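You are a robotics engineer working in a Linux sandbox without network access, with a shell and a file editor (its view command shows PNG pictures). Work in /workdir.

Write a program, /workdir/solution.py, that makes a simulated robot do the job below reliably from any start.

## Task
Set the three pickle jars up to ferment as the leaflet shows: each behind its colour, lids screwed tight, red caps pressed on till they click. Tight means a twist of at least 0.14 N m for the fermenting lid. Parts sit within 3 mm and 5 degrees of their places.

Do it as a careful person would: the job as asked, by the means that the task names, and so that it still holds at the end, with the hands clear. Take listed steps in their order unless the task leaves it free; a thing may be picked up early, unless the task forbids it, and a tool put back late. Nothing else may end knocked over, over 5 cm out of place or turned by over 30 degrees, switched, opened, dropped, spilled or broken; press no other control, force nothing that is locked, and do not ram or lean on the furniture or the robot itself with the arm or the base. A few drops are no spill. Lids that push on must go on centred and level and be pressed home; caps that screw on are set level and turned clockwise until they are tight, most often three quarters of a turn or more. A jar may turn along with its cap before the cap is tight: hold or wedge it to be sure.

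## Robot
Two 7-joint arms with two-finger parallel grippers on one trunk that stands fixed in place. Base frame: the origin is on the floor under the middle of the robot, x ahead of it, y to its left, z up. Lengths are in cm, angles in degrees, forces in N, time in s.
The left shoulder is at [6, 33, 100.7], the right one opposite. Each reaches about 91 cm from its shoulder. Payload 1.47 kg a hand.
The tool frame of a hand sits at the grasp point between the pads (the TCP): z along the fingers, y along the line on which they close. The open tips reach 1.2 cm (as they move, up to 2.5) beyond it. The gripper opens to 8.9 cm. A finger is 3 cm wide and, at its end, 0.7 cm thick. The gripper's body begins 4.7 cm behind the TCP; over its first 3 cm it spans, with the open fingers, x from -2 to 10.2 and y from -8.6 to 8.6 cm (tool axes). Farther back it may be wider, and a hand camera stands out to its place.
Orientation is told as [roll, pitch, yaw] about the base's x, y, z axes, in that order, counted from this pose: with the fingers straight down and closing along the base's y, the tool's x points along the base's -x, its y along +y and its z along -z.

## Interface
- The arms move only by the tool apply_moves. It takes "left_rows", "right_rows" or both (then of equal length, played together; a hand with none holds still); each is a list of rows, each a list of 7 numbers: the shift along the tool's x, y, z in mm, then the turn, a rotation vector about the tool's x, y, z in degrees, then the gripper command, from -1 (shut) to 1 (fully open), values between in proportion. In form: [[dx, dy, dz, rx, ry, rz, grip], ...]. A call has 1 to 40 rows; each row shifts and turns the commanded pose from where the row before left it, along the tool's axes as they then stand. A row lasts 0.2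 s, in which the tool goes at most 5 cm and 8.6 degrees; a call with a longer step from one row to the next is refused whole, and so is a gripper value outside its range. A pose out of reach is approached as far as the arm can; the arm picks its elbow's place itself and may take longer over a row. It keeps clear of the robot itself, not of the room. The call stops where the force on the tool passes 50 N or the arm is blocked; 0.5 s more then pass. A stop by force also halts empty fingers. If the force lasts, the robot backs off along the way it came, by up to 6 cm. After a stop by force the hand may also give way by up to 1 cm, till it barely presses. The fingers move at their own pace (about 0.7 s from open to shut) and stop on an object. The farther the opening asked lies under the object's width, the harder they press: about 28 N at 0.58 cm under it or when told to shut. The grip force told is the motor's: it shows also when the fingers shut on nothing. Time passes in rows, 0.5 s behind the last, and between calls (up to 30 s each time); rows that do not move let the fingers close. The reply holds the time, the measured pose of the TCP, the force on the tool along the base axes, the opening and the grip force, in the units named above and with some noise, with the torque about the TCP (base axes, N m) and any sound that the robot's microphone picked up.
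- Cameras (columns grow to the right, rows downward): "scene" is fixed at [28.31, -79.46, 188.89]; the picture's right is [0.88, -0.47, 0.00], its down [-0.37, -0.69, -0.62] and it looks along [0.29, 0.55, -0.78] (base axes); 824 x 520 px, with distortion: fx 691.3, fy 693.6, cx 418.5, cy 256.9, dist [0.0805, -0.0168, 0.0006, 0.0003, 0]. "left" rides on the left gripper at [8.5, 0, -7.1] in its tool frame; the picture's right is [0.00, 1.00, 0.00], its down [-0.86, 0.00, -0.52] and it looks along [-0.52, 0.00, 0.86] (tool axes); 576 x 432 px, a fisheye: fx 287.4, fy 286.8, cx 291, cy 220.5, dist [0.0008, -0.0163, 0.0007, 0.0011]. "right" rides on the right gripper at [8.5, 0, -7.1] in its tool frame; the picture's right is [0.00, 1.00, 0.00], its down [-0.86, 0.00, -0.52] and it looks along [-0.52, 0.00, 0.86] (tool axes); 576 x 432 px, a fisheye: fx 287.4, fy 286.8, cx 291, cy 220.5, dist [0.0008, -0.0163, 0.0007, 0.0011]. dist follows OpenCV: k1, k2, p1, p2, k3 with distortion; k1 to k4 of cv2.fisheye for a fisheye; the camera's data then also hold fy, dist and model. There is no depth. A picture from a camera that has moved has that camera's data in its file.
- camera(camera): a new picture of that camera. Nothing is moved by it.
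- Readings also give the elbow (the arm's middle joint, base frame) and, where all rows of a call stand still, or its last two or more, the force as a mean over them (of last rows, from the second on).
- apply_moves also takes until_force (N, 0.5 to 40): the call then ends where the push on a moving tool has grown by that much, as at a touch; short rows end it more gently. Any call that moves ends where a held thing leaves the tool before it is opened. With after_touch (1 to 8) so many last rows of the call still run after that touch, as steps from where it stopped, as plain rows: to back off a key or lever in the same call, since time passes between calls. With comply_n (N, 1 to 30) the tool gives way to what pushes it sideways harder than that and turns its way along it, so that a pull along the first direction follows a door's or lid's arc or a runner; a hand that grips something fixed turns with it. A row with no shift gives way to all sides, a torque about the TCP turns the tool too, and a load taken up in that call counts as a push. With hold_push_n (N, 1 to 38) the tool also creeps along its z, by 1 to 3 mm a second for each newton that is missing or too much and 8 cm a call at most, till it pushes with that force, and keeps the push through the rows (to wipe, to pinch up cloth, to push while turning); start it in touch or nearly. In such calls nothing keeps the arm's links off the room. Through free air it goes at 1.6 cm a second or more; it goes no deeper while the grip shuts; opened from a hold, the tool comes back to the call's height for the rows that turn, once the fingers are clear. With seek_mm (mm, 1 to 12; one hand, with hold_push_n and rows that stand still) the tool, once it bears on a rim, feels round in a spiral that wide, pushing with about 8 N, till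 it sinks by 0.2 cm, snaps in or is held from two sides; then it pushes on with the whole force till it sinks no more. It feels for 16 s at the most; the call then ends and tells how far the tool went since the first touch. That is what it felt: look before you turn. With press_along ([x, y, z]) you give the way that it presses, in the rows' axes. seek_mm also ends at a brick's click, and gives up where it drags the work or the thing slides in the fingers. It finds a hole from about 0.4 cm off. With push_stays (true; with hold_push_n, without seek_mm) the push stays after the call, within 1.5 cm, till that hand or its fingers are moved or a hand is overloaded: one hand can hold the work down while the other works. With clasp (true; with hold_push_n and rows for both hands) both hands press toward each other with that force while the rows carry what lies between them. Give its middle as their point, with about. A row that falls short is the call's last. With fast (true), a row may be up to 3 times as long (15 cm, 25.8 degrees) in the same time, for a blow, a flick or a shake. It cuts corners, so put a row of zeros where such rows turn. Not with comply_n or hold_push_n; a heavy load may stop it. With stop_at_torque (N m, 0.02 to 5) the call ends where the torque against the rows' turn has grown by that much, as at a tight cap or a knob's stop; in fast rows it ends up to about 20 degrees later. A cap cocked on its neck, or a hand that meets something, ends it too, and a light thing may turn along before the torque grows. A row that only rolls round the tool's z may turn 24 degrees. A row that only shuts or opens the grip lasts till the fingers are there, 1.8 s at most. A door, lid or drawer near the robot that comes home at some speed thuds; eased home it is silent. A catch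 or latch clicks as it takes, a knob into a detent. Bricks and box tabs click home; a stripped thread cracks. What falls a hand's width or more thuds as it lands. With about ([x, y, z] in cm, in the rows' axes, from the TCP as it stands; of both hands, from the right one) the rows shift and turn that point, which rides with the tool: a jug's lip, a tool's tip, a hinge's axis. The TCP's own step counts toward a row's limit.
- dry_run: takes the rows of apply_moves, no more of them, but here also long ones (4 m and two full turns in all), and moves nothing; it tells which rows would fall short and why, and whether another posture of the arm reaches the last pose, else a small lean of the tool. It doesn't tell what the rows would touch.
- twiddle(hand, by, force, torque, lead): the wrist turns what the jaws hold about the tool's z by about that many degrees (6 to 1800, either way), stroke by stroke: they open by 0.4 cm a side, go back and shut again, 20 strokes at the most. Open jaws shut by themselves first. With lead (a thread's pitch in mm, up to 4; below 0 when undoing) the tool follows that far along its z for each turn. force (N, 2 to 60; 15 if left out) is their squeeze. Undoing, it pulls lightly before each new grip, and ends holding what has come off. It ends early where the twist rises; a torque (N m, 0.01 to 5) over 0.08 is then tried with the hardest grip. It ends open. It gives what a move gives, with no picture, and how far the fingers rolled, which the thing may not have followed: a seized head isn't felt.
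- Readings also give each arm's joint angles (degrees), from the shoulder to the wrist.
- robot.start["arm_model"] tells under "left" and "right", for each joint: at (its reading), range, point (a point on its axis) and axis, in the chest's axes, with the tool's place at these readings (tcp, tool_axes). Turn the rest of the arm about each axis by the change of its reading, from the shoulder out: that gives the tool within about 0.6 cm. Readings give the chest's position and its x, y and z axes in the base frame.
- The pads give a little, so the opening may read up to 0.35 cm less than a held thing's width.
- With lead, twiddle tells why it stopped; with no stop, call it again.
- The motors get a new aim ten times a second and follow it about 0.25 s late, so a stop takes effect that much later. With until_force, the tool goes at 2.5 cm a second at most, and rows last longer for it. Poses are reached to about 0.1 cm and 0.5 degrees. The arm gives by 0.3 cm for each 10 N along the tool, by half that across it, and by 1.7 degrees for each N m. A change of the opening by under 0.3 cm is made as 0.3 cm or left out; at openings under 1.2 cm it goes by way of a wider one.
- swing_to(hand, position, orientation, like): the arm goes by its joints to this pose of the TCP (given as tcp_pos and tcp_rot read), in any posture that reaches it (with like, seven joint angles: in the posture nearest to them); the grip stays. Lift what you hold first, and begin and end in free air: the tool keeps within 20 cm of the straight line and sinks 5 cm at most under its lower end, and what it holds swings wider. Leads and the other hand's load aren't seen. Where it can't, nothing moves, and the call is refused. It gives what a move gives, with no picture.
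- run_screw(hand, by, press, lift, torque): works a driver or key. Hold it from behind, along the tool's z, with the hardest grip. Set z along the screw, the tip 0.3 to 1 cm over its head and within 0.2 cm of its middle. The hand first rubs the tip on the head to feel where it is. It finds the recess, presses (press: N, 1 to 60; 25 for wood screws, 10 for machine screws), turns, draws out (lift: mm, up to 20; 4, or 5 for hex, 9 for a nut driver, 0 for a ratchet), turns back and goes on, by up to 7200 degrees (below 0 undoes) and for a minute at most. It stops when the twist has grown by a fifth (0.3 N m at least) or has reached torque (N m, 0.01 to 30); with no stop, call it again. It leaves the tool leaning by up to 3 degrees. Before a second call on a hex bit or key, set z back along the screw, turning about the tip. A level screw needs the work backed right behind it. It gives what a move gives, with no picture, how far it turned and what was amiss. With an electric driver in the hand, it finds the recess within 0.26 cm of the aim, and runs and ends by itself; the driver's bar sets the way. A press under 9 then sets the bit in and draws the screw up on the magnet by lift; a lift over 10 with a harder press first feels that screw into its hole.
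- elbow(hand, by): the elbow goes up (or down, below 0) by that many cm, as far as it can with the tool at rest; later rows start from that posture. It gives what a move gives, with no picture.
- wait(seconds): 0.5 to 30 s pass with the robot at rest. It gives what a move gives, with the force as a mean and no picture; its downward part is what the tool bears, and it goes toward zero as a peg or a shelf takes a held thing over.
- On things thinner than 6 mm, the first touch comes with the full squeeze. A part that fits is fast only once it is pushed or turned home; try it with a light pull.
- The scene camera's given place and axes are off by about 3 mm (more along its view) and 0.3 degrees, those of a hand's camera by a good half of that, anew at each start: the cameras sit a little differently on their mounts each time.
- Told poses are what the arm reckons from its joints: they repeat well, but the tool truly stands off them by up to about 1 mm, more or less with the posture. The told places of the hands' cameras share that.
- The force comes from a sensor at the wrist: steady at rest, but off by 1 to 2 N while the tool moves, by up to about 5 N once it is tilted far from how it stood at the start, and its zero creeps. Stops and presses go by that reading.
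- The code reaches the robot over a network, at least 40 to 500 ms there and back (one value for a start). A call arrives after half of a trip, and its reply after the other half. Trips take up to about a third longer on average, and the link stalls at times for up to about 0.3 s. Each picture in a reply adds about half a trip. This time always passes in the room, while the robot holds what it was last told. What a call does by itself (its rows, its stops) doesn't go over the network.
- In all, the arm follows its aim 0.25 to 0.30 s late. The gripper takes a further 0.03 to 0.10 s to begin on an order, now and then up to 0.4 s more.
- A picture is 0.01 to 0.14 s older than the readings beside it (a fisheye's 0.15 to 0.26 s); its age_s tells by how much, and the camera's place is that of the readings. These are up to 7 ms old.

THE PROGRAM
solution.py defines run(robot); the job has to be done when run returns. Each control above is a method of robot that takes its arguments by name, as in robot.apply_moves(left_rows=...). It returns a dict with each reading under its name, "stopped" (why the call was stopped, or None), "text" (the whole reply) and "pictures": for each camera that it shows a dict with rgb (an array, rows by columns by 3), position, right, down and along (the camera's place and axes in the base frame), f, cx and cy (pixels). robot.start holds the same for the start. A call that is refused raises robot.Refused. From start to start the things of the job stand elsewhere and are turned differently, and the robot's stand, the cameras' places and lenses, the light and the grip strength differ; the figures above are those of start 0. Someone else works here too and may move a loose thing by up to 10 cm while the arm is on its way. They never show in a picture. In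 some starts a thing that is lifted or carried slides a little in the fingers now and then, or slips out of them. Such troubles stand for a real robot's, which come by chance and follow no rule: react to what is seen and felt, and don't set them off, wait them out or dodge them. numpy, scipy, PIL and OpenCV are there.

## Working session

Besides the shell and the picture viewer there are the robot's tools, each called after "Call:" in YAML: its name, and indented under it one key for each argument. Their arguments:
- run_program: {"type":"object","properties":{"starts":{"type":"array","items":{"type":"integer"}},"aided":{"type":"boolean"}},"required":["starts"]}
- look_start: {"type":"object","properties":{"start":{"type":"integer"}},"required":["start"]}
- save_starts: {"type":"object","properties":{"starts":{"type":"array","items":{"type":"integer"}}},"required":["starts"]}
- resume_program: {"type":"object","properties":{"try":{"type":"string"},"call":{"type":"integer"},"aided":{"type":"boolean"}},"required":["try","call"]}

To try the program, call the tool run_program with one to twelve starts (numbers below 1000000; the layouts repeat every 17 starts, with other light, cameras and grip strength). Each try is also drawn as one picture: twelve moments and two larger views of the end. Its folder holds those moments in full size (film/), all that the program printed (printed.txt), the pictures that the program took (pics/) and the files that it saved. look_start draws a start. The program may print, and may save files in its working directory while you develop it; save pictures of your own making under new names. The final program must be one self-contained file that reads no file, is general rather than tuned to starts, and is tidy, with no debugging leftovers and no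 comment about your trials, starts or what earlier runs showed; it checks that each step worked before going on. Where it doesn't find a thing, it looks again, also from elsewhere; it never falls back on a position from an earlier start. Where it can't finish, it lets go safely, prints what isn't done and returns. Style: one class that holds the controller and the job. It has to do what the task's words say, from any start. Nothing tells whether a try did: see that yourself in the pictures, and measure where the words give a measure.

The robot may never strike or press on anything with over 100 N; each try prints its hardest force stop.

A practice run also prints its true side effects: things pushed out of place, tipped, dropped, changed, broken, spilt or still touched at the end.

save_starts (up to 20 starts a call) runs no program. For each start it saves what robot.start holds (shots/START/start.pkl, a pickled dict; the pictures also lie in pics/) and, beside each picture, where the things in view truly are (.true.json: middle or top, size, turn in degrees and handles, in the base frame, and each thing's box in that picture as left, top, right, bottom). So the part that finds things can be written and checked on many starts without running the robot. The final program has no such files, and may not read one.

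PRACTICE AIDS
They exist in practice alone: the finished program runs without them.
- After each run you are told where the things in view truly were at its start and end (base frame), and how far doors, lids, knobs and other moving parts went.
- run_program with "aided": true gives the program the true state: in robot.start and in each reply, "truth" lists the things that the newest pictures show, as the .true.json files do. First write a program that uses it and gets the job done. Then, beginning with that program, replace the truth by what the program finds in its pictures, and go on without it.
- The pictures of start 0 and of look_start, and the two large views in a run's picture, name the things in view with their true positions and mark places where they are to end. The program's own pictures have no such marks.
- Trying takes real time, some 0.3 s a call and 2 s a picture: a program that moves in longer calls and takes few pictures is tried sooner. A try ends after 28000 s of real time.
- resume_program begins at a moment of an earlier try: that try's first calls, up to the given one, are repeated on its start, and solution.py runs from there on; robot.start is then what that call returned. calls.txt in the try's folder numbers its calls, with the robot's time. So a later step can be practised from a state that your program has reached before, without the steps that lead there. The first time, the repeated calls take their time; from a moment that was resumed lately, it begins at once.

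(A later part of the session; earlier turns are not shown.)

```bash
cd /workdir; mkdir -p dev; cat > dev/truth_list.py <<'E'
import json,sys
for s in map(int,sys.argv[1:]):
    T={}
    for c in ('scene','left','right'):
        for t in json.load(open(f'shots/{s}/pics/000_{c}.true.json'))['things']:
            T[(t['name'],tuple(t['centre']))]=t
    print('--',s, json.load(open(f'shots/{s}/pics/000_scene.json'))['position'])
    for k in sorted(T):
        t=T[k]; print('  ',t['name'],t['centre'],t['size'],t['yaw'],t['tilt'],t['foot_top_z'],{a:b for a,b in t.items() if a not in('name','centre','size','yaw','tilt','foot_top_z','box')} or '')
E
python3 dev/truth_list.py $(seq 0 16)
```

```text
-- 0 [28.31, -79.46, 188.89]
   airlock [56.6, -18.3, 78.7] [3.4, 3.4, 9.4] -41.0 0 [74.0, 83.4] 
   airlock [83.0, -36.7, 78.7] [3.4, 3.4, 9.4] -30.0 0 [74.0, 83.4] 
   airlock [84.2, -26.4, 78.7] [3.4, 3.4, 9.4] 172.0 0 [74.0, 83.4] 
   airlock float [68.2, -42.4, 75.0] [2.2, 2.2, 3.6] -178.0 90 [73.6, 76.5] 
   airlock float [70.1, -27.6, 76.8] [2.2, 2.2, 3.6] -94.0 0 [75.0, 78.6] 
   airlock float [79.6, 4.5, 75.8] [2.2, 2.2, 3.6] -83.0 0 [74.0, 77.6] 
   carrot jar [75.4, 39.9, 80.0] [5.8, 5.8, 10.0] -89.0 0 [75.0, 85.0] 
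   dust cap [61.8, -39.4, 75.7] [4.0, 4.0, 1.5] -78.0 0 [75.0, 76.5] 
   dust cap [62.6, -27.1, 75.7] [4.0, 4.0, 1.5] -94.0 0 [75.0, 76.5] 
   dust cap [63.1, -19.6, 75.7] [4.0, 4.0, 1.5] -94.0 0 [75.0, 76.5] 
   fermenting lid [62.3, 19.7, 76.3] [5.8, 5.8, 2.7] -163.0 0 [75.0, 77.7] 
   fermenting lid [63.4, 39.8, 76.3] [5.8, 5.8, 2.7] -89.0 0 [75.0, 77.7] 
   fermenting lid [63.5, 30.6, 76.3] [5.8, 5.8, 2.7] -89.0 0 [75.0, 77.7] 
   gherkin jar [75.5, 30.7, 80.0] [5.8, 5.8, 10.0] -89.0 0 [75.0, 85.0] 
   jar stand [70.0, 0.9, 75.7] [25.0, 11.0, 3.4] -93.0 0 [74.0, 77.4] 
   red cabbage jar [75.6, 21.5, 80.0] [5.8, 5.8, 10.0] -89.0 0 [75.0, 85.0] 
-- 1 [34.26, -40.34, 169.16]
   airlock [57.2, -8.8, 78.7] [3.4, 3.4, 9.4] 79.0 0 [74.0, 83.4] 
   airlock [70.6, -13.9, 76.7] [3.4, 3.4, 9.4] 95.0 90 [74.3, 79.1] 
   airlock [86.5, -21.2, 75.7] [3.4, 3.4, 9.4] 55.0 91 [73.9, 77.5] 
   airlock float [53.1, -17.3, 75.8] [2.2, 2.2, 3.6] -91.0 0 [74.0, 77.6] 
   airlock float [68.0, -10.2, 76.8] [2.2, 2.2, 3.6] -100.0 0 [75.0, 78.6] 
   airlock float [72.8, -27.2, 75.1] [2.2, 2.2, 3.6] 170.0 90 [73.7, 76.4] 
   carrot jar [72.7, 54.7, 80.0] [5.8, 5.8, 10.0] -91.0 0 [75.0, 85.0] 
   dust cap [63.9, -23.7, 75.7] [4.0, 4.0, 1.5] 106.0 0 [75.0, 76.5] 
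   dust cap [64.3, -9.1, 75.7] [4.0, 4.0, 1.5] -40.0 0 [75.0, 76.5] 
   dust cap [64.3, -1.5, 75.7] [4.0, 4.0, 1.5] -96.0 0 [75.0, 76.5] 
   fermenting lid [60.5, 36.4, 76.3] [5.8, 5.8, 2.7] -91.0 0 [75.0, 77.7] 
   fermenting lid [60.6, 45.6, 76.3] [5.8, 5.8, 2.7] -91.0 0 [75.0, 77.7] 
   fermenting lid [60.7, 54.8, 76.3] [5.8, 5.8, 2.7] -91.0 0 [75.0, 77.7] 
   gherkin jar [72.6, 45.5, 80.0] [5.8, 5.8, 10.0] -91.0 0 [75.0, 85.0] 
   jar stand [69.3, 17.7, 75.7] [25.0, 11.0, 3.4] -89.0 0 [74.0, 77.4] 
   red cabbage jar [72.5, 36.3, 80.0] [5.8, 5.8, 10.0] -91.0 0 [75.0, 85.0] 
-- 2 [49.3, -68.42, 142.53]
   airlock [54.4, -27.4, 78.7] [3.4, 3.4, 9.4] -132.0 0 [74.0, 83.4] 
   airlock [71.8, -26.7, 76.7] [3.4, 3.4, 9.4] 63.0 92 [74.8, 78.6] 
   airlock [85.8, 4.5, 78.7] [3.4, 3.4, 9.4] 34.0 0 [74.0, 83.4] 
   airlock float [55.6, 7.4, 75.8] [2.2, 2.2, 3.6] -15.0 0 [74.0, 77.6] 
   airlock float [62.7, -27.2, 76.8] [2.2, 2.2, 3.6] -167.0 0 [75.0, 78.6] 
   airlock float [66.6, -15.5, 76.8] [2.2, 2.2, 3.6] -84.0 0 [75.0, 78.6] 
   carrot jar [75.5, 54.8, 80.0] [5.8, 5.8, 10.0] -87.0 0 [75.0, 85.0] 
   dust cap [58.2, -5.3, 75.7] [4.0, 4.0, 1.5] 13.0 0 [75.0, 76.5] 
   dust cap [58.7, -11.9, 75.7] [4.0, 4.0, 1.5] -71.0 0 [75.0, 76.5] 
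   dust cap [60.1, -19.2, 75.7] [4.0, 4.0, 1.5] 112.0 0 [75.0, 76.5] 
   fermenting lid [63.5, 54.3, 76.3] [5.8, 5.8, 2.7] -87.0 0 [75.0, 77.7] 
   fermenting lid [64.0, 45.1, 76.3] [5.8, 5.8, 2.7] -87.0 0 [75.0, 77.7] 
   fermenting lid [64.4, 35.9, 76.3] [5.8, 5.8, 2.7] -87.0 0 [75.0, 77.7] 
   gherkin jar [77.1, 46.4, 80.0] [5.8, 5.8, 10.0] -20.0 0 [75.0, 85.0] 
   jar stand [69.9, 16.2, 75.7] [25.0, 11.0, 3.4] -72.0 0 [74.0, 77.4] 
   red cabbage jar [76.4, 36.5, 80.0] [5.8, 5.8, 10.0] -87.0 0 [75.0, 85.0] 
-- 3 [26.19, 103.46, 172.76]
   airlock [58.0, -5.9, 78.7] [3.4, 3.4, 9.4] -123.0 0 [74.0, 83.4] 
   airlock [69.1, -27.5, 76.7] [3.4, 3.4, 9.4] 73.0 91 [74.9, 78.5] 
   airlock [81.7, -5.0, 78.7] [3.4, 3.4, 9.4] 117.0 0 [74.0, 83.4] 
   airlock float [51.1, -2.2, 75.8] [2.2, 2.2, 3.6] 172.0 0 [74.0, 77.6] 
   airlock float [68.5, -22.0, 76.8] [2.2, 2.2, 3.6] -90.0 0 [75.0, 78.6] 
   airlock float [76.0, -34.5, 76.8] [2.2, 2.2, 3.6] 81.0 0 [75.0, 78.6] 
   carrot jar [72.0, 45.1, 80.0] [5.8, 5.8, 10.0] -84.0 0 [75.0, 85.0] 
   dust cap [61.0, -14.5, 75.7] [4.0, 4.0, 1.5] -90.0 0 [75.0, 76.5] 
   dust cap [61.3, -23.3, 75.7] [4.0, 4.0, 1.5] -104.0 0 [75.0, 76.5] 
   dust cap [62.3, -38.7, 74.7] [4.0, 4.0, 1.5] -29.0 0 [74.0, 75.5] 
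   fermenting lid [60.1, 43.9, 76.3] [5.8, 5.8, 2.7] -84.0 0 [75.0, 77.7] 
   fermenting lid [61.0, 34.8, 76.3] [5.8, 5.8, 2.7] -84.0 0 [75.0, 77.7] 
   fermenting lid [62.0, 25.6, 76.3] [5.8, 5.8, 2.7] -84.0 0 [75.0, 77.7] 
   gherkin jar [73.0, 36.0, 80.0] [5.8, 5.8, 10.0] -84.0 0 [75.0, 85.0] 
   jar stand [68.3, 5.8, 75.7] [25.0, 11.0, 3.4] -93.0 0 [74.0, 77.4] 
   red cabbage jar [75.1, 26.1, 80.0] [5.8, 5.8, 10.0] 164.0 0 [75.0, 85.0] 
-- 4 [58.53, -64.42, 174.05]
   airlock [55.1, -33.1, 78.7] [3.4, 3.4, 9.4] 60.0 0 [74.0, 83.4] 
   airlock [79.5, -1.5, 78.7] [3.4, 3.4, 9.4] 12.0 0 [74.0, 83.4] 
   airlock [85.9, -29.6, 78.7] [3.4, 3.4, 9.4] -164.0 0 [74.0, 83.4] 
   airlock float [52.8, -39.6, 75.8] [2.2, 2.2, 3.6] 137.0 0 [74.0, 77.6] 
   airlock float [62.4, -36.7, 76.8] [2.2, 2.2, 3.6] -95.0 0 [75.0, 78.6] 
   airlock float [68.7, -30.8, 76.8] [2.2, 2.2, 3.6] -88.0 0 [75.0, 78.6] 
   carrot jar [73.4, 34.7, 80.0] [5.8, 5.8, 10.0] 99.0 0 [75.0, 85.0] 
   dust cap [60.3, -42.5, 75.7] [4.0, 4.0, 1.5] -118.0 0 [75.0, 76.5] 
   dust cap [60.9, -23.6, 75.7] [4.0, 4.0, 1.5] -88.0 0 [75.0, 76.5] 
   dust cap [62.3, -30.7, 75.7] [4.0, 4.0, 1.5] -13.0 0 [75.0, 76.5] 
   fermenting lid [61.6, 27.1, 76.3] [5.8, 5.8, 2.7] 101.0 0 [75.0, 77.7] 
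   fermenting lid [62.1, 34.5, 76.3] [5.8, 5.8, 2.7] -81.0 0 [75.0, 77.7] 
   fermenting lid [65.0, 16.3, 76.3] [5.8, 5.8, 2.7] -81.0 0 [75.0, 77.7] 
   gherkin jar [75.4, 27.3, 80.0] [5.8, 5.8, 10.0] -81.0 0 [75.0, 85.0] 
   jar stand [68.5, -3.0, 75.7] [25.0, 11.0, 3.4] -90.0 0 [74.0, 77.4] 
   red cabbage jar [76.9, 18.2, 80.0] [5.8, 5.8, 10.0] -81.0 0 [75.0, 85.0] 
-- 5 [48.7, -66.39, 161.1]
   airlock [55.3, 2.7, 78.7] [3.4, 3.4, 9.4] -76.0 0 [74.0, 83.4] 
   airlock [61.9, -40.7, 78.7] [3.4, 3.4, 9.4] 56.0 0 [74.0, 83.4] 
   airlock [79.3, -39.7, 78.7] [3.4, 3.4, 9.4] -1.0 0 [74.0, 83.4] 
   airlock float [53.3, -12.9, 75.8] [2.2, 2.2, 3.6] -96.0 0 [74.0, 77.6] 
   airlock float [55.3, -3.3, 75.8] [2.2, 2.2, 3.6] -90.0 0 [74.0, 77.6] 
   airlock float [70.6, -25.1, 76.8] [2.2, 2.2, 3.6] -87.0 0 [75.0, 78.6] 
   carrot jar [71.6, 47.0, 80.0] [5.8, 5.8, 10.0] 136.0 0 [75.0, 85.0] 
   dust cap [62.7, -18.0, 75.7] [4.0, 4.0, 1.5] -87.0 0 [75.0, 76.5] 
   dust cap [63.1, -25.5, 75.7] [4.0, 4.0, 1.5] -87.0 0 [75.0, 76.5] 
   dust cap [63.5, -33.0, 75.7] [4.0, 4.0, 1.5] -87.0 0 [75.0, 76.5] 
   fermenting lid [61.1, 36.5, 76.3] [5.8, 5.8, 2.7] -92.0 0 [75.0, 77.7] 
   fermenting lid [61.4, 45.7, 76.3] [5.8, 5.8, 2.7] -92.0 0 [75.0, 77.7] 
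   fermenting lid [61.9, 25.7, 76.3] [5.8, 5.8, 2.7] 167.0 0 [75.0, 77.7] 
   gherkin jar [73.4, 35.0, 80.0] [5.8, 5.8, 10.0] 105.0 0 [75.0, 85.0] 
   jar stand [71.9, 6.7, 75.7] [25.0, 11.0, 3.4] -88.0 0 [74.0, 77.4] 
   red cabbage jar [72.8, 26.8, 80.0] [5.8, 5.8, 10.0] -92.0 0 [75.0, 85.0] 
-- 6 [38.69, -58.43, 156.8]
   airlock [51.9, -9.3, 78.7] [3.4, 3.4, 9.4] 76.0 0 [74.0, 83.4] 
   airlock [55.2, 2.1, 78.7] [3.4, 3.4, 9.4] -67.0 0 [74.0, 83.4] 
   airlock [85.9, -7.8, 75.7] [3.4, 3.4, 9.4] -62.0 91 [73.5, 77.9] 
   airlock float [60.6, -29.4, 75.8] [2.2, 2.2, 3.6] 75.0 0 [74.0, 77.6] 
   airlock float [68.5, -12.0, 76.8] [2.2, 2.2, 3.6] -90.0 0 [75.0, 78.6] 
   airlock float [84.0, -25.2, 75.8] [2.2, 2.2, 3.6] -157.0 0 [74.0, 77.6] 
   carrot jar [74.7, 54.2, 80.0] [5.8, 5.8, 10.0] -88.0 0 [75.0, 85.0] 
   dust cap [61.0, -12.0, 75.7] [4.0, 4.0, 1.5] -90.0 0 [75.0, 76.5] 
   dust cap [61.0, -4.5, 75.7] [4.0, 4.0, 1.5] -90.0 0 [75.0, 76.5] 
   dust cap [62.1, -18.2, 75.7] [4.0, 4.0, 1.5] -36.0 0 [75.0, 76.5] 
   fermenting lid [62.7, 53.9, 76.3] [5.8, 5.8, 2.7] -88.0 0 [75.0, 77.7] 
   fermenting lid [62.9, 44.7, 76.3] [5.8, 5.8, 2.7] -88.0 0 [75.0, 77.7] 
   fermenting lid [63.2, 35.5, 76.3] [5.8, 5.8, 2.7] -88.0 0 [75.0, 77.7] 
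   gherkin jar [74.9, 45.1, 80.0] [5.8, 5.8, 10.0] -88.0 0 [75.0, 85.0] 
   jar stand [68.0, 16.2, 75.7] [25.0, 11.0, 3.4] -92.0 0 [74.0, 77.4] 
   red cabbage jar [75.2, 35.9, 80.0] [5.8, 5.8, 10.0] -88.0 0 [75.0, 85.0] 
-- 7 [27.33, -67.11, 196.75]
   airlock [55.1, 6.9, 78.7] [3.4, 3.4, 9.4] -65.0 0 [74.0, 83.4] 
   airlock [69.6, -4.8, 76.7] [3.4, 3.4, 9.4] 79.0 91 [74.9, 78.5] 
   airlock [71.3, -11.4, 76.7] [3.4, 3.4, 9.4] -39.0 91 [74.9, 78.5] 
   airlock float [54.6, -21.7, 75.8] [2.2, 2.2, 3.6] -79.0 0 [74.0, 77.6] 
   airlock float [67.6, -32.2, 75.8] [2.2, 2.2, 3.6] 83.0 0 [74.0, 77.6] 
   airlock float [68.5, -17.0, 76.8] [2.2, 2.2, 3.6] -90.0 0 [75.0, 78.6] 
   carrot jar [73.8, 50.8, 80.0] [5.8, 5.8, 10.0] -90.0 0 [75.0, 85.0] 
   dust cap [61.0, -17.0, 75.7] [4.0, 4.0, 1.5] -90.0 0 [75.0, 76.5] 
   dust cap [61.0, -9.5, 75.7] [4.0, 4.0, 1.5] -90.0 0 [75.0, 76.5] 
   dust cap [62.7, -23.9, 75.7] [4.0, 4.0, 1.5] -90.0 0 [75.0, 76.5] 
   fermenting lid [60.8, 52.6, 76.3] [5.8, 5.8, 2.7] -65.0 0 [75.0, 77.7] 
   fermenting lid [61.7, 32.4, 76.3] [5.8, 5.8, 2.7] -90.0 0 [75.0, 77.7] 
   fermenting lid [63.7, 43.3, 76.3] [5.8, 5.8, 2.7] -116.0 0 [75.0, 77.7] 
   gherkin jar [73.8, 41.6, 80.0] [5.8, 5.8, 10.0] -90.0 0 [75.0, 85.0] 
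   jar stand [66.9, 12.7, 75.7] [25.0, 11.0, 3.4] -92.0 0 [74.0, 77.4] 
   red cabbage jar [71.9, 33.8, 80.0] [5.8, 5.8, 10.0] 176.0 0 [75.0, 85.0] 
-- 8 [45.05, -68.87, 155.35]
   airlock [55.1, 8.0, 78.7] [3.4, 3.4, 9.4] 145.0 0 [74.0, 83.4] 
   airlock [55.3, -9.2, 78.7] [3.4, 3.4, 9.4] 67.0 0 [74.0, 83.4] 
   airlock [87.6, -24.1, 75.7] [3.4, 3.4, 9.4] 118.0 91 [73.2, 78.2] 
   airlock float [54.4, -4.0, 75.8] [2.2, 2.2, 3.6] 134.0 0 [74.0, 77.6] 
   airlock float [68.5, -17.0, 76.8] [2.2, 2.2, 3.6] -90.0 0 [75.0, 78.6] 
   airlock float [84.6, -8.1, 75.8] [2.2, 2.2, 3.6] -54.0 0 [74.0, 77.6] 
   carrot jar [73.9, 50.7, 80.0] [5.8, 5.8, 10.0] -94.0 0 [75.0, 85.0] 
   dust cap [61.0, -17.0, 75.7] [4.0, 4.0, 1.5] -90.0 0 [75.0, 76.5] 
   dust cap [61.0, -9.5, 75.7] [4.0, 4.0, 1.5] -90.0 0 [75.0, 76.5] 
   dust cap [61.9, -33.1, 74.7] [4.0, 4.0, 1.5] 149.0 0 [74.0, 75.5] 
   fermenting lid [60.7, 33.1, 76.3] [5.8, 5.8, 2.7] -94.0 0 [75.0, 77.7] 
   fermenting lid [61.3, 42.3, 76.3] [5.8, 5.8, 2.7] -94.0 0 [75.0, 77.7] 
   fermenting lid [61.9, 51.5, 76.3] [5.8, 5.8, 2.7] -94.0 0 [75.0, 77.7] 
   gherkin jar [75.0, 42.6, 80.0] [5.8, 5.8, 10.0] 113.0 0 [75.0, 85.0] 
   jar stand [69.3, 11.5, 75.7] [25.0, 11.0, 3.4] -85.0 0 [74.0, 77.4] 
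   red cabbage jar [73.7, 30.4, 80.0] [5.8, 5.8, 10.0] -149.0 0 [75.0, 85.0] 
-- 9 [46.88, -53.34, 168.8]
   airlock [66.5, -37.5, 78.7] [3.4, 3.4, 9.4] 30.0 0 [74.0, 83.4] 
   airlock [81.3, -10.2, 78.7] [3.4, 3.4, 9.4] 76.0 0 [74.0, 83.4] 
   airlock [83.4, -34.2, 78.7] [3.4, 3.4, 9.4] 16.0 0 [74.0, 83.4] 
   airlock float [52.4, 5.4, 75.8] [2.2, 2.2, 3.6] -147.0 0 [74.0, 77.6] 
   airlock float [68.0, -23.3, 76.8] [2.2, 2.2, 3.6] -92.0 0 [75.0, 78.6] 
   airlock float [81.9, -27.9, 75.0] [2.2, 2.2, 3.6] -90.0 89 [73.6, 76.5] 
   carrot jar [73.7, 45.8, 80.0] [5.8, 5.8, 10.0] -85.0 0 [75.0, 85.0] 
   dust cap [59.2, -35.7, 75.7] [4.0, 4.0, 1.5] 112.0 0 [75.0, 76.5] 
   dust cap [60.7, -15.6, 75.7] [4.0, 4.0, 1.5] -92.0 0 [75.0, 76.5] 
   dust cap [61.6, -21.8, 75.7] [4.0, 4.0, 1.5] 85.0 0 [75.0, 76.5] 
   fermenting lid [61.7, 44.8, 76.3] [5.8, 5.8, 2.7] -85.0 0 [75.0, 77.7] 
   fermenting lid [62.5, 35.6, 76.3] [5.8, 5.8, 2.7] -85.0 0 [75.0, 77.7] 
   fermenting lid [63.3, 26.5, 76.3] [5.8, 5.8, 2.7] -85.0 0 [75.0, 77.7] 
   gherkin jar [74.5, 36.6, 80.0] [5.8, 5.8, 10.0] -85.0 0 [75.0, 85.0] 
   jar stand [66.8, 7.6, 75.7] [25.0, 11.0, 3.4] -90.0 0 [74.0, 77.4] 
   red cabbage jar [76.2, 26.5, 80.0] [5.8, 5.8, 10.0] 42.0 0 [75.0, 85.0] 
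-- 10 [54.48, -81.71, 148.18]
   airlock [80.4, -8.7, 78.7] [3.4, 3.4, 9.4] 54.0 0 [74.0, 83.4] 
   airlock [81.3, -25.8, 78.7] [3.4, 3.4, 9.4] 75.0 0 [74.0, 83.4] 
   airlock [82.5, -2.6, 78.7] [3.4, 3.4, 9.4] 92.0 0 [74.0, 83.4] 
   airlock float [51.1, 4.7, 75.8] [2.2, 2.2, 3.6] 39.0 0 [74.0, 77.6] 
   airlock float [59.0, -13.3, 76.8] [2.2, 2.2, 3.6] 20.0 0 [75.0, 78.6] 
   airlock float [67.1, -26.5, 76.8] [2.2, 2.2, 3.6] -93.0 0 [75.0, 78.6] 
   carrot jar [75.2, 40.5, 80.0] [5.8, 5.8, 10.0] -87.0 0 [75.0, 85.0] 
   dust cap [59.6, -26.1, 75.7] [4.0, 4.0, 1.5] -93.0 0 [75.0, 76.5] 
   dust cap [59.9, -18.6, 75.7] [4.0, 4.0, 1.5] -93.0 0 [75.0, 76.5] 
   dust cap [60.4, -44.0, 74.7] [4.0, 4.0, 1.5] 33.0 0 [74.0, 75.5] 
   fermenting lid [61.1, 41.0, 76.3] [5.8, 5.8, 2.7] 34.0 0 [75.0, 77.7] 
   fermenting lid [62.4, 21.2, 76.3] [5.8, 5.8, 2.7] 46.0 0 [75.0, 77.7] 
   fermenting lid [63.7, 30.7, 76.3] [5.8, 5.8, 2.7] -87.0 0 [75.0, 77.7] 
   gherkin jar [75.7, 31.3, 80.0] [5.8, 5.8, 10.0] -87.0 0 [75.0, 85.0] 
   jar stand [68.5, 2.0, 75.7] [25.0, 11.0, 3.4] -90.0 0 [74.0, 77.4] 
   red cabbage jar [75.0, 22.0, 80.0] [5.8, 5.8, 10.0] 130.0 0 [75.0, 85.0] 
-- 11 [41.98, 81.21, 149.58]
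   airlock [79.8, -0.3, 78.7] [3.4, 3.4, 9.4] -63.0 0 [74.0, 83.4] 
   airlock [82.2, -8.3, 78.7] [3.4, 3.4, 9.4] -87.0 0 [74.0, 83.4] 
   airlock [84.6, -22.5, 75.7] [3.4, 3.4, 9.4] -47.0 91 [73.5, 78.0] 
   airlock float [52.1, 12.8, 75.8] [2.2, 2.2, 3.6] 168.0 0 [74.0, 77.6] 
   airlock float [53.2, -17.1, 75.8] [2.2, 2.2, 3.6] 123.0 0 [74.0, 77.6] 
   airlock float [70.7, -22.2, 76.8] [2.2, 2.2, 3.6] -89.0 0 [75.0, 78.6] 
   carrot jar [72.9, 46.3, 80.0] [5.8, 5.8, 10.0] -85.0 0 [75.0, 85.0] 
   dust cap [63.2, -22.3, 75.7] [4.0, 4.0, 1.5] -89.0 0 [75.0, 76.5] 
   dust cap [63.5, -36.8, 75.3] [4.0, 4.0, 1.5] -176.0 18 [73.9, 76.7] 
   dust cap [65.0, -11.6, 75.7] [4.0, 4.0, 1.5] -155.0 0 [75.0, 76.5] 
   fermenting lid [58.3, 46.5, 76.3] [5.8, 5.8, 2.7] 65.0 0 [75.0, 77.7] 
   fermenting lid [61.8, 36.0, 76.3] [5.8, 5.8, 2.7] -85.0 0 [75.0, 77.7] 
   fermenting lid [62.6, 26.9, 76.3] [5.8, 5.8, 2.7] -85.0 0 [75.0, 77.7] 
   gherkin jar [73.7, 37.1, 80.0] [5.8, 5.8, 10.0] -85.0 0 [75.0, 85.0] 
   jar stand [66.7, 6.1, 75.7] [25.0, 11.0, 3.4] -96.0 0 [74.0, 77.4] 
   red cabbage jar [72.7, 27.4, 80.0] [5.8, 5.8, 10.0] -176.0 0 [75.0, 85.0] 
-- 12 [28.35, -71.19, 151.85]
   airlock [54.3, -22.8, 78.7] [3.4, 3.4, 9.4] 81.0 0 [74.0, 83.4] 
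   airlock [58.0, -38.1, 78.7] [3.4, 3.4, 9.4] -30.0 0 [74.0, 83.4] 
   airlock [79.1, 0.0, 78.7] [3.4, 3.4, 9.4] 170.0 0 [74.0, 83.4] 
   airlock float [52.4, -2.2, 75.8] [2.2, 2.2, 3.6] 148.0 0 [74.0, 77.6] 
   airlock float [68.5, -22.0, 76.8] [2.2, 2.2, 3.6] -90.0 0 [75.0, 78.6] 
   airlock float [73.3, -33.4, 76.8] [2.2, 2.2, 3.6] 56.0 0 [75.0, 78.6] 
   carrot jar [71.1, 47.2, 80.0] [5.8, 5.8, 10.0] -78.0 0 [75.0, 85.0] 
   dust cap [61.0, -29.5, 75.7] [4.0, 4.0, 1.5] -90.0 0 [75.0, 76.5] 
   dust cap [61.0, -22.0, 75.7] [4.0, 4.0, 1.5] -90.0 0 [75.0, 76.5] 
   dust cap [61.0, -14.5, 75.7] [4.0, 4.0, 1.5] -90.0 0 [75.0, 76.5] 
   fermenting lid [59.4, 44.7, 76.3] [5.8, 5.8, 2.7] -78.0 0 [75.0, 77.7] 
   fermenting lid [62.3, 36.4, 76.3] [5.8, 5.8, 2.7] 65.0 0 [75.0, 77.7] 
   fermenting lid [63.2, 26.7, 76.3] [5.8, 5.8, 2.7] -78.0 0 [75.0, 77.7] 
   gherkin jar [73.0, 38.2, 80.0] [5.8, 5.8, 10.0] -78.0 0 [75.0, 85.0] 
   jar stand [68.7, 6.0, 75.7] [25.0, 11.0, 3.4] -93.0 0 [74.0, 77.4] 
   red cabbage jar [75.0, 29.2, 80.0] [5.8, 5.8, 10.0] -78.0 0 [75.0, 85.0] 
-- 13 [36.52, -54.67, 157.99]
   airlock [51.6, -18.5, 78.7] [3.4, 3.4, 9.4] 15.0 0 [74.0, 83.4] 
   airlock [54.5, -5.3, 78.7] [3.4, 3.4, 9.4] 11.0 0 [74.0, 83.4] 
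   airlock [55.4, -28.3, 78.7] [3.4, 3.4, 9.4] 4.0 0 [74.0, 83.4] 
   airlock float [66.1, -11.5, 76.8] [2.2, 2.2, 3.6] 86.0 0 [75.0, 78.6] 
   airlock float [69.3, -24.5, 76.8] [2.2, 2.2, 3.6] -93.0 0 [75.0, 78.6] 
   airlock float [73.8, -14.1, 76.8] [2.2, 2.2, 3.6] -174.0 0 [75.0, 78.6] 
   carrot jar [74.8, 45.4, 80.0] [5.8, 5.8, 10.0] -90.0 0 [75.0, 85.0] 
   dust cap [60.0, -36.2, 75.7] [4.0, 4.0, 1.5] 73.0 0 [75.0, 76.5] 
   dust cap [61.8, -24.2, 75.7] [4.0, 4.0, 1.5] -93.0 0 [75.0, 76.5] 
   dust cap [62.1, -16.7, 75.7] [4.0, 4.0, 1.5] -93.0 0 [75.0, 76.5] 
   fermenting lid [62.8, 27.0, 76.3] [5.8, 5.8, 2.7] -90.0 0 [75.0, 77.7] 
   fermenting lid [62.8, 36.2, 76.3] [5.8, 5.8, 2.7] -90.0 0 [75.0, 77.7] 
   fermenting lid [62.8, 45.4, 76.3] [5.8, 5.8, 2.7] -90.0 0 [75.0, 77.7] 
   gherkin jar [74.8, 36.2, 80.0] [5.8, 5.8, 10.0] -90.0 0 [75.0, 85.0] 
   jar stand [71.9, 7.7, 75.7] [25.0, 11.0, 3.4] -103.0 0 [74.0, 77.4] 
   red cabbage jar [74.8, 27.0, 80.0] [5.8, 5.8, 10.0] -90.0 0 [75.0, 85.0] 
-- 14 [44.05, -62.94, 171.36]
   airlock [64.5, -18.3, 76.7] [3.4, 3.4, 9.4] -2.0 90 [74.3, 79.1] 
   airlock [82.9, -19.0, 78.7] [3.4, 3.4, 9.4] 71.0 0 [74.0, 83.4] 
   airlock [84.2, -35.5, 78.7] [3.4, 3.4, 9.4] -61.0 0 [74.0, 83.4] 
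   airlock float [52.5, -7.1, 75.8] [2.2, 2.2, 3.6] 70.0 0 [74.0, 77.6] 
   airlock float [68.5, -27.0, 76.8] [2.2, 2.2, 3.6] -90.0 0 [75.0, 78.6] 
   airlock float [70.1, -44.1, 75.8] [2.2, 2.2, 3.6] 11.0 0 [74.0, 77.6] 
   carrot jar [74.7, 39.1, 80.0] [5.8, 5.8, 10.0] -95.0 0 [75.0, 85.0] 
   dust cap [61.0, -27.0, 75.7] [4.0, 4.0, 1.5] -90.0 0 [75.0, 76.5] 
   dust cap [61.6, -33.4, 75.7] [4.0, 4.0, 1.5] -142.0 0 [75.0, 76.5] 
   dust cap [61.6, -20.6, 75.7] [4.0, 4.0, 1.5] 29.0 0 [75.0, 76.5] 
   fermenting lid [60.0, 20.8, 76.3] [5.8, 5.8, 2.7] 103.0 0 [75.0, 77.7] 
   fermenting lid [62.7, 40.1, 76.3] [5.8, 5.8, 2.7] -95.0 0 [75.0, 77.7] 
   fermenting lid [63.1, 30.9, 76.3] [5.8, 5.8, 2.7] -168.0 0 [75.0, 77.7] 
   gherkin jar [73.9, 29.9, 80.0] [5.8, 5.8, 10.0] -95.0 0 [75.0, 85.0] 
   jar stand [69.0, 1.2, 75.7] [25.0, 11.0, 3.4] -99.0 0 [74.0, 77.4] 
   red cabbage jar [71.6, 22.2, 80.0] [5.8, 5.8, 10.0] 103.0 0 [75.0, 85.0] 
-- 15 [41.09, -53.46, 165.77]
   airlock [57.1, -7.9, 78.7] [3.4, 3.4, 9.4] -115.0 0 [74.0, 83.4] 
   airlock [72.1, -14.4, 76.7] [3.4, 3.4, 9.4] -162.0 91 [74.9, 78.5] 
   airlock [79.6, -9.0, 78.7] [3.4, 3.4, 9.4] 177.0 0 [74.0, 83.4] 
   airlock float [54.0, -31.2, 75.8] [2.2, 2.2, 3.6] 43.0 0 [74.0, 77.6] 
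   airlock float [69.3, -22.9, 76.8] [2.2, 2.2, 3.6] -90.0 0 [75.0, 78.6] 
   airlock float [84.7, -6.3, 75.8] [2.2, 2.2, 3.6] 25.0 0 [74.0, 77.6] 
   carrot jar [78.9, 43.7, 80.0] [5.8, 5.8, 10.0] -69.0 0 [75.0, 85.0] 
   dust cap [63.4, -23.1, 75.7] [4.0, 4.0, 1.5] -97.0 0 [75.0, 76.5] 
   dust cap [63.4, -13.9, 75.7] [4.0, 4.0, 1.5] -85.0 0 [75.0, 76.5] 
   dust cap [64.2, -36.7, 75.5] [4.0, 4.0, 1.5] -40.0 24 [73.7, 77.3] 
   fermenting lid [61.9, 28.8, 76.3] [5.8, 5.8, 2.7] -102.0 0 [75.0, 77.7] 
   fermenting lid [63.8, 37.8, 76.3] [5.8, 5.8, 2.7] -102.0 0 [75.0, 77.7] 
   fermenting lid [65.6, 46.9, 76.3] [5.8, 5.8, 2.7] -102.0 0 [75.0, 77.7] 
   gherkin jar [75.5, 35.4, 80.0] [5.8, 5.8, 10.0] -102.0 0 [75.0, 85.0] 
   jar stand [67.8, 6.2, 75.7] [25.0, 11.0, 3.4] -90.0 0 [74.0, 77.4] 
   red cabbage jar [71.9, 26.5, 80.0] [5.8, 5.8, 10.0] 108.0 0 [75.0, 85.0] 
-- 16 [49.41, 79.47, 140.3]
   airlock [51.8, -13.3, 78.7] [3.4, 3.4, 9.4] -95.0 0 [74.0, 83.4] 
   airlock [68.8, -14.8, 76.7] [3.4, 3.4, 9.4] -44.0 91 [74.9, 78.5] 
   airlock [75.6, -43.1, 75.6] [3.4, 3.4, 9.4] -102.0 90 [73.6, 77.7] 
   airlock float [68.5, -27.0, 76.8] [2.2, 2.2, 3.6] -90.0 0 [75.0, 78.6] 
   airlock float [78.1, -10.0, 75.8] [2.2, 2.2, 3.6] 153.0 0 [74.0, 77.6] 
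   airlock float [83.3, -33.0, 75.8] [2.2, 2.2, 3.6] -23.0 0 [74.0, 77.6] 
   carrot jar [74.8, 41.3, 80.0] [5.8, 5.8, 10.0] -86.0 0 [75.0, 85.0] 
   dust cap [61.5, -39.0, 75.7] [4.0, 4.0, 1.5] 36.0 0 [75.0, 76.5] 
   dust cap [61.7, -16.9, 75.7] [4.0, 4.0, 1.5] 103.0 0 [75.0, 76.5] 
   dust cap [62.9, -23.3, 75.7] [4.0, 4.0, 1.5] -114.0 0 [75.0, 76.5] 
   fermenting lid [62.9, 40.4, 76.3] [5.8, 5.8, 2.7] -86.0 0 [75.0, 77.7] 
   fermenting lid [64.3, 22.1, 76.3] [5.8, 5.8, 2.7] -86.0 0 [75.0, 77.7] 
   fermenting lid [64.4, 30.7, 76.3] [5.8, 5.8, 2.7] -37.0 0 [75.0, 77.7] 
   gherkin jar [75.2, 33.1, 80.0] [5.8, 5.8, 10.0] -80.0 0 [75.0, 85.0] 
   jar stand [67.7, 2.9, 75.7] [25.0, 11.0, 3.4] -86.0 0 [74.0, 77.4] 
   red cabbage jar [76.3, 23.0, 80.0] [5.8, 5.8, 10.0] -86.0 0 [75.0, 85.0] 
```

```bash
cd /workdir; python3 -c "
from PIL import Image
for k,ss in enumerate([(0,1,2,3),(4,5,6,7),(8,9,10,11),(12,13,14,15)]):
    W=Image.new('RGB',(1648,1040))
    for i,s in enumerate(ss):
        W.paste(Image.open(f'shots/{s}/pics/000_scene.png'),(824*(i%2),520*(i//2)))
    W.save(f'dev/m{k}.png')
"
```

```text
(no output)
```

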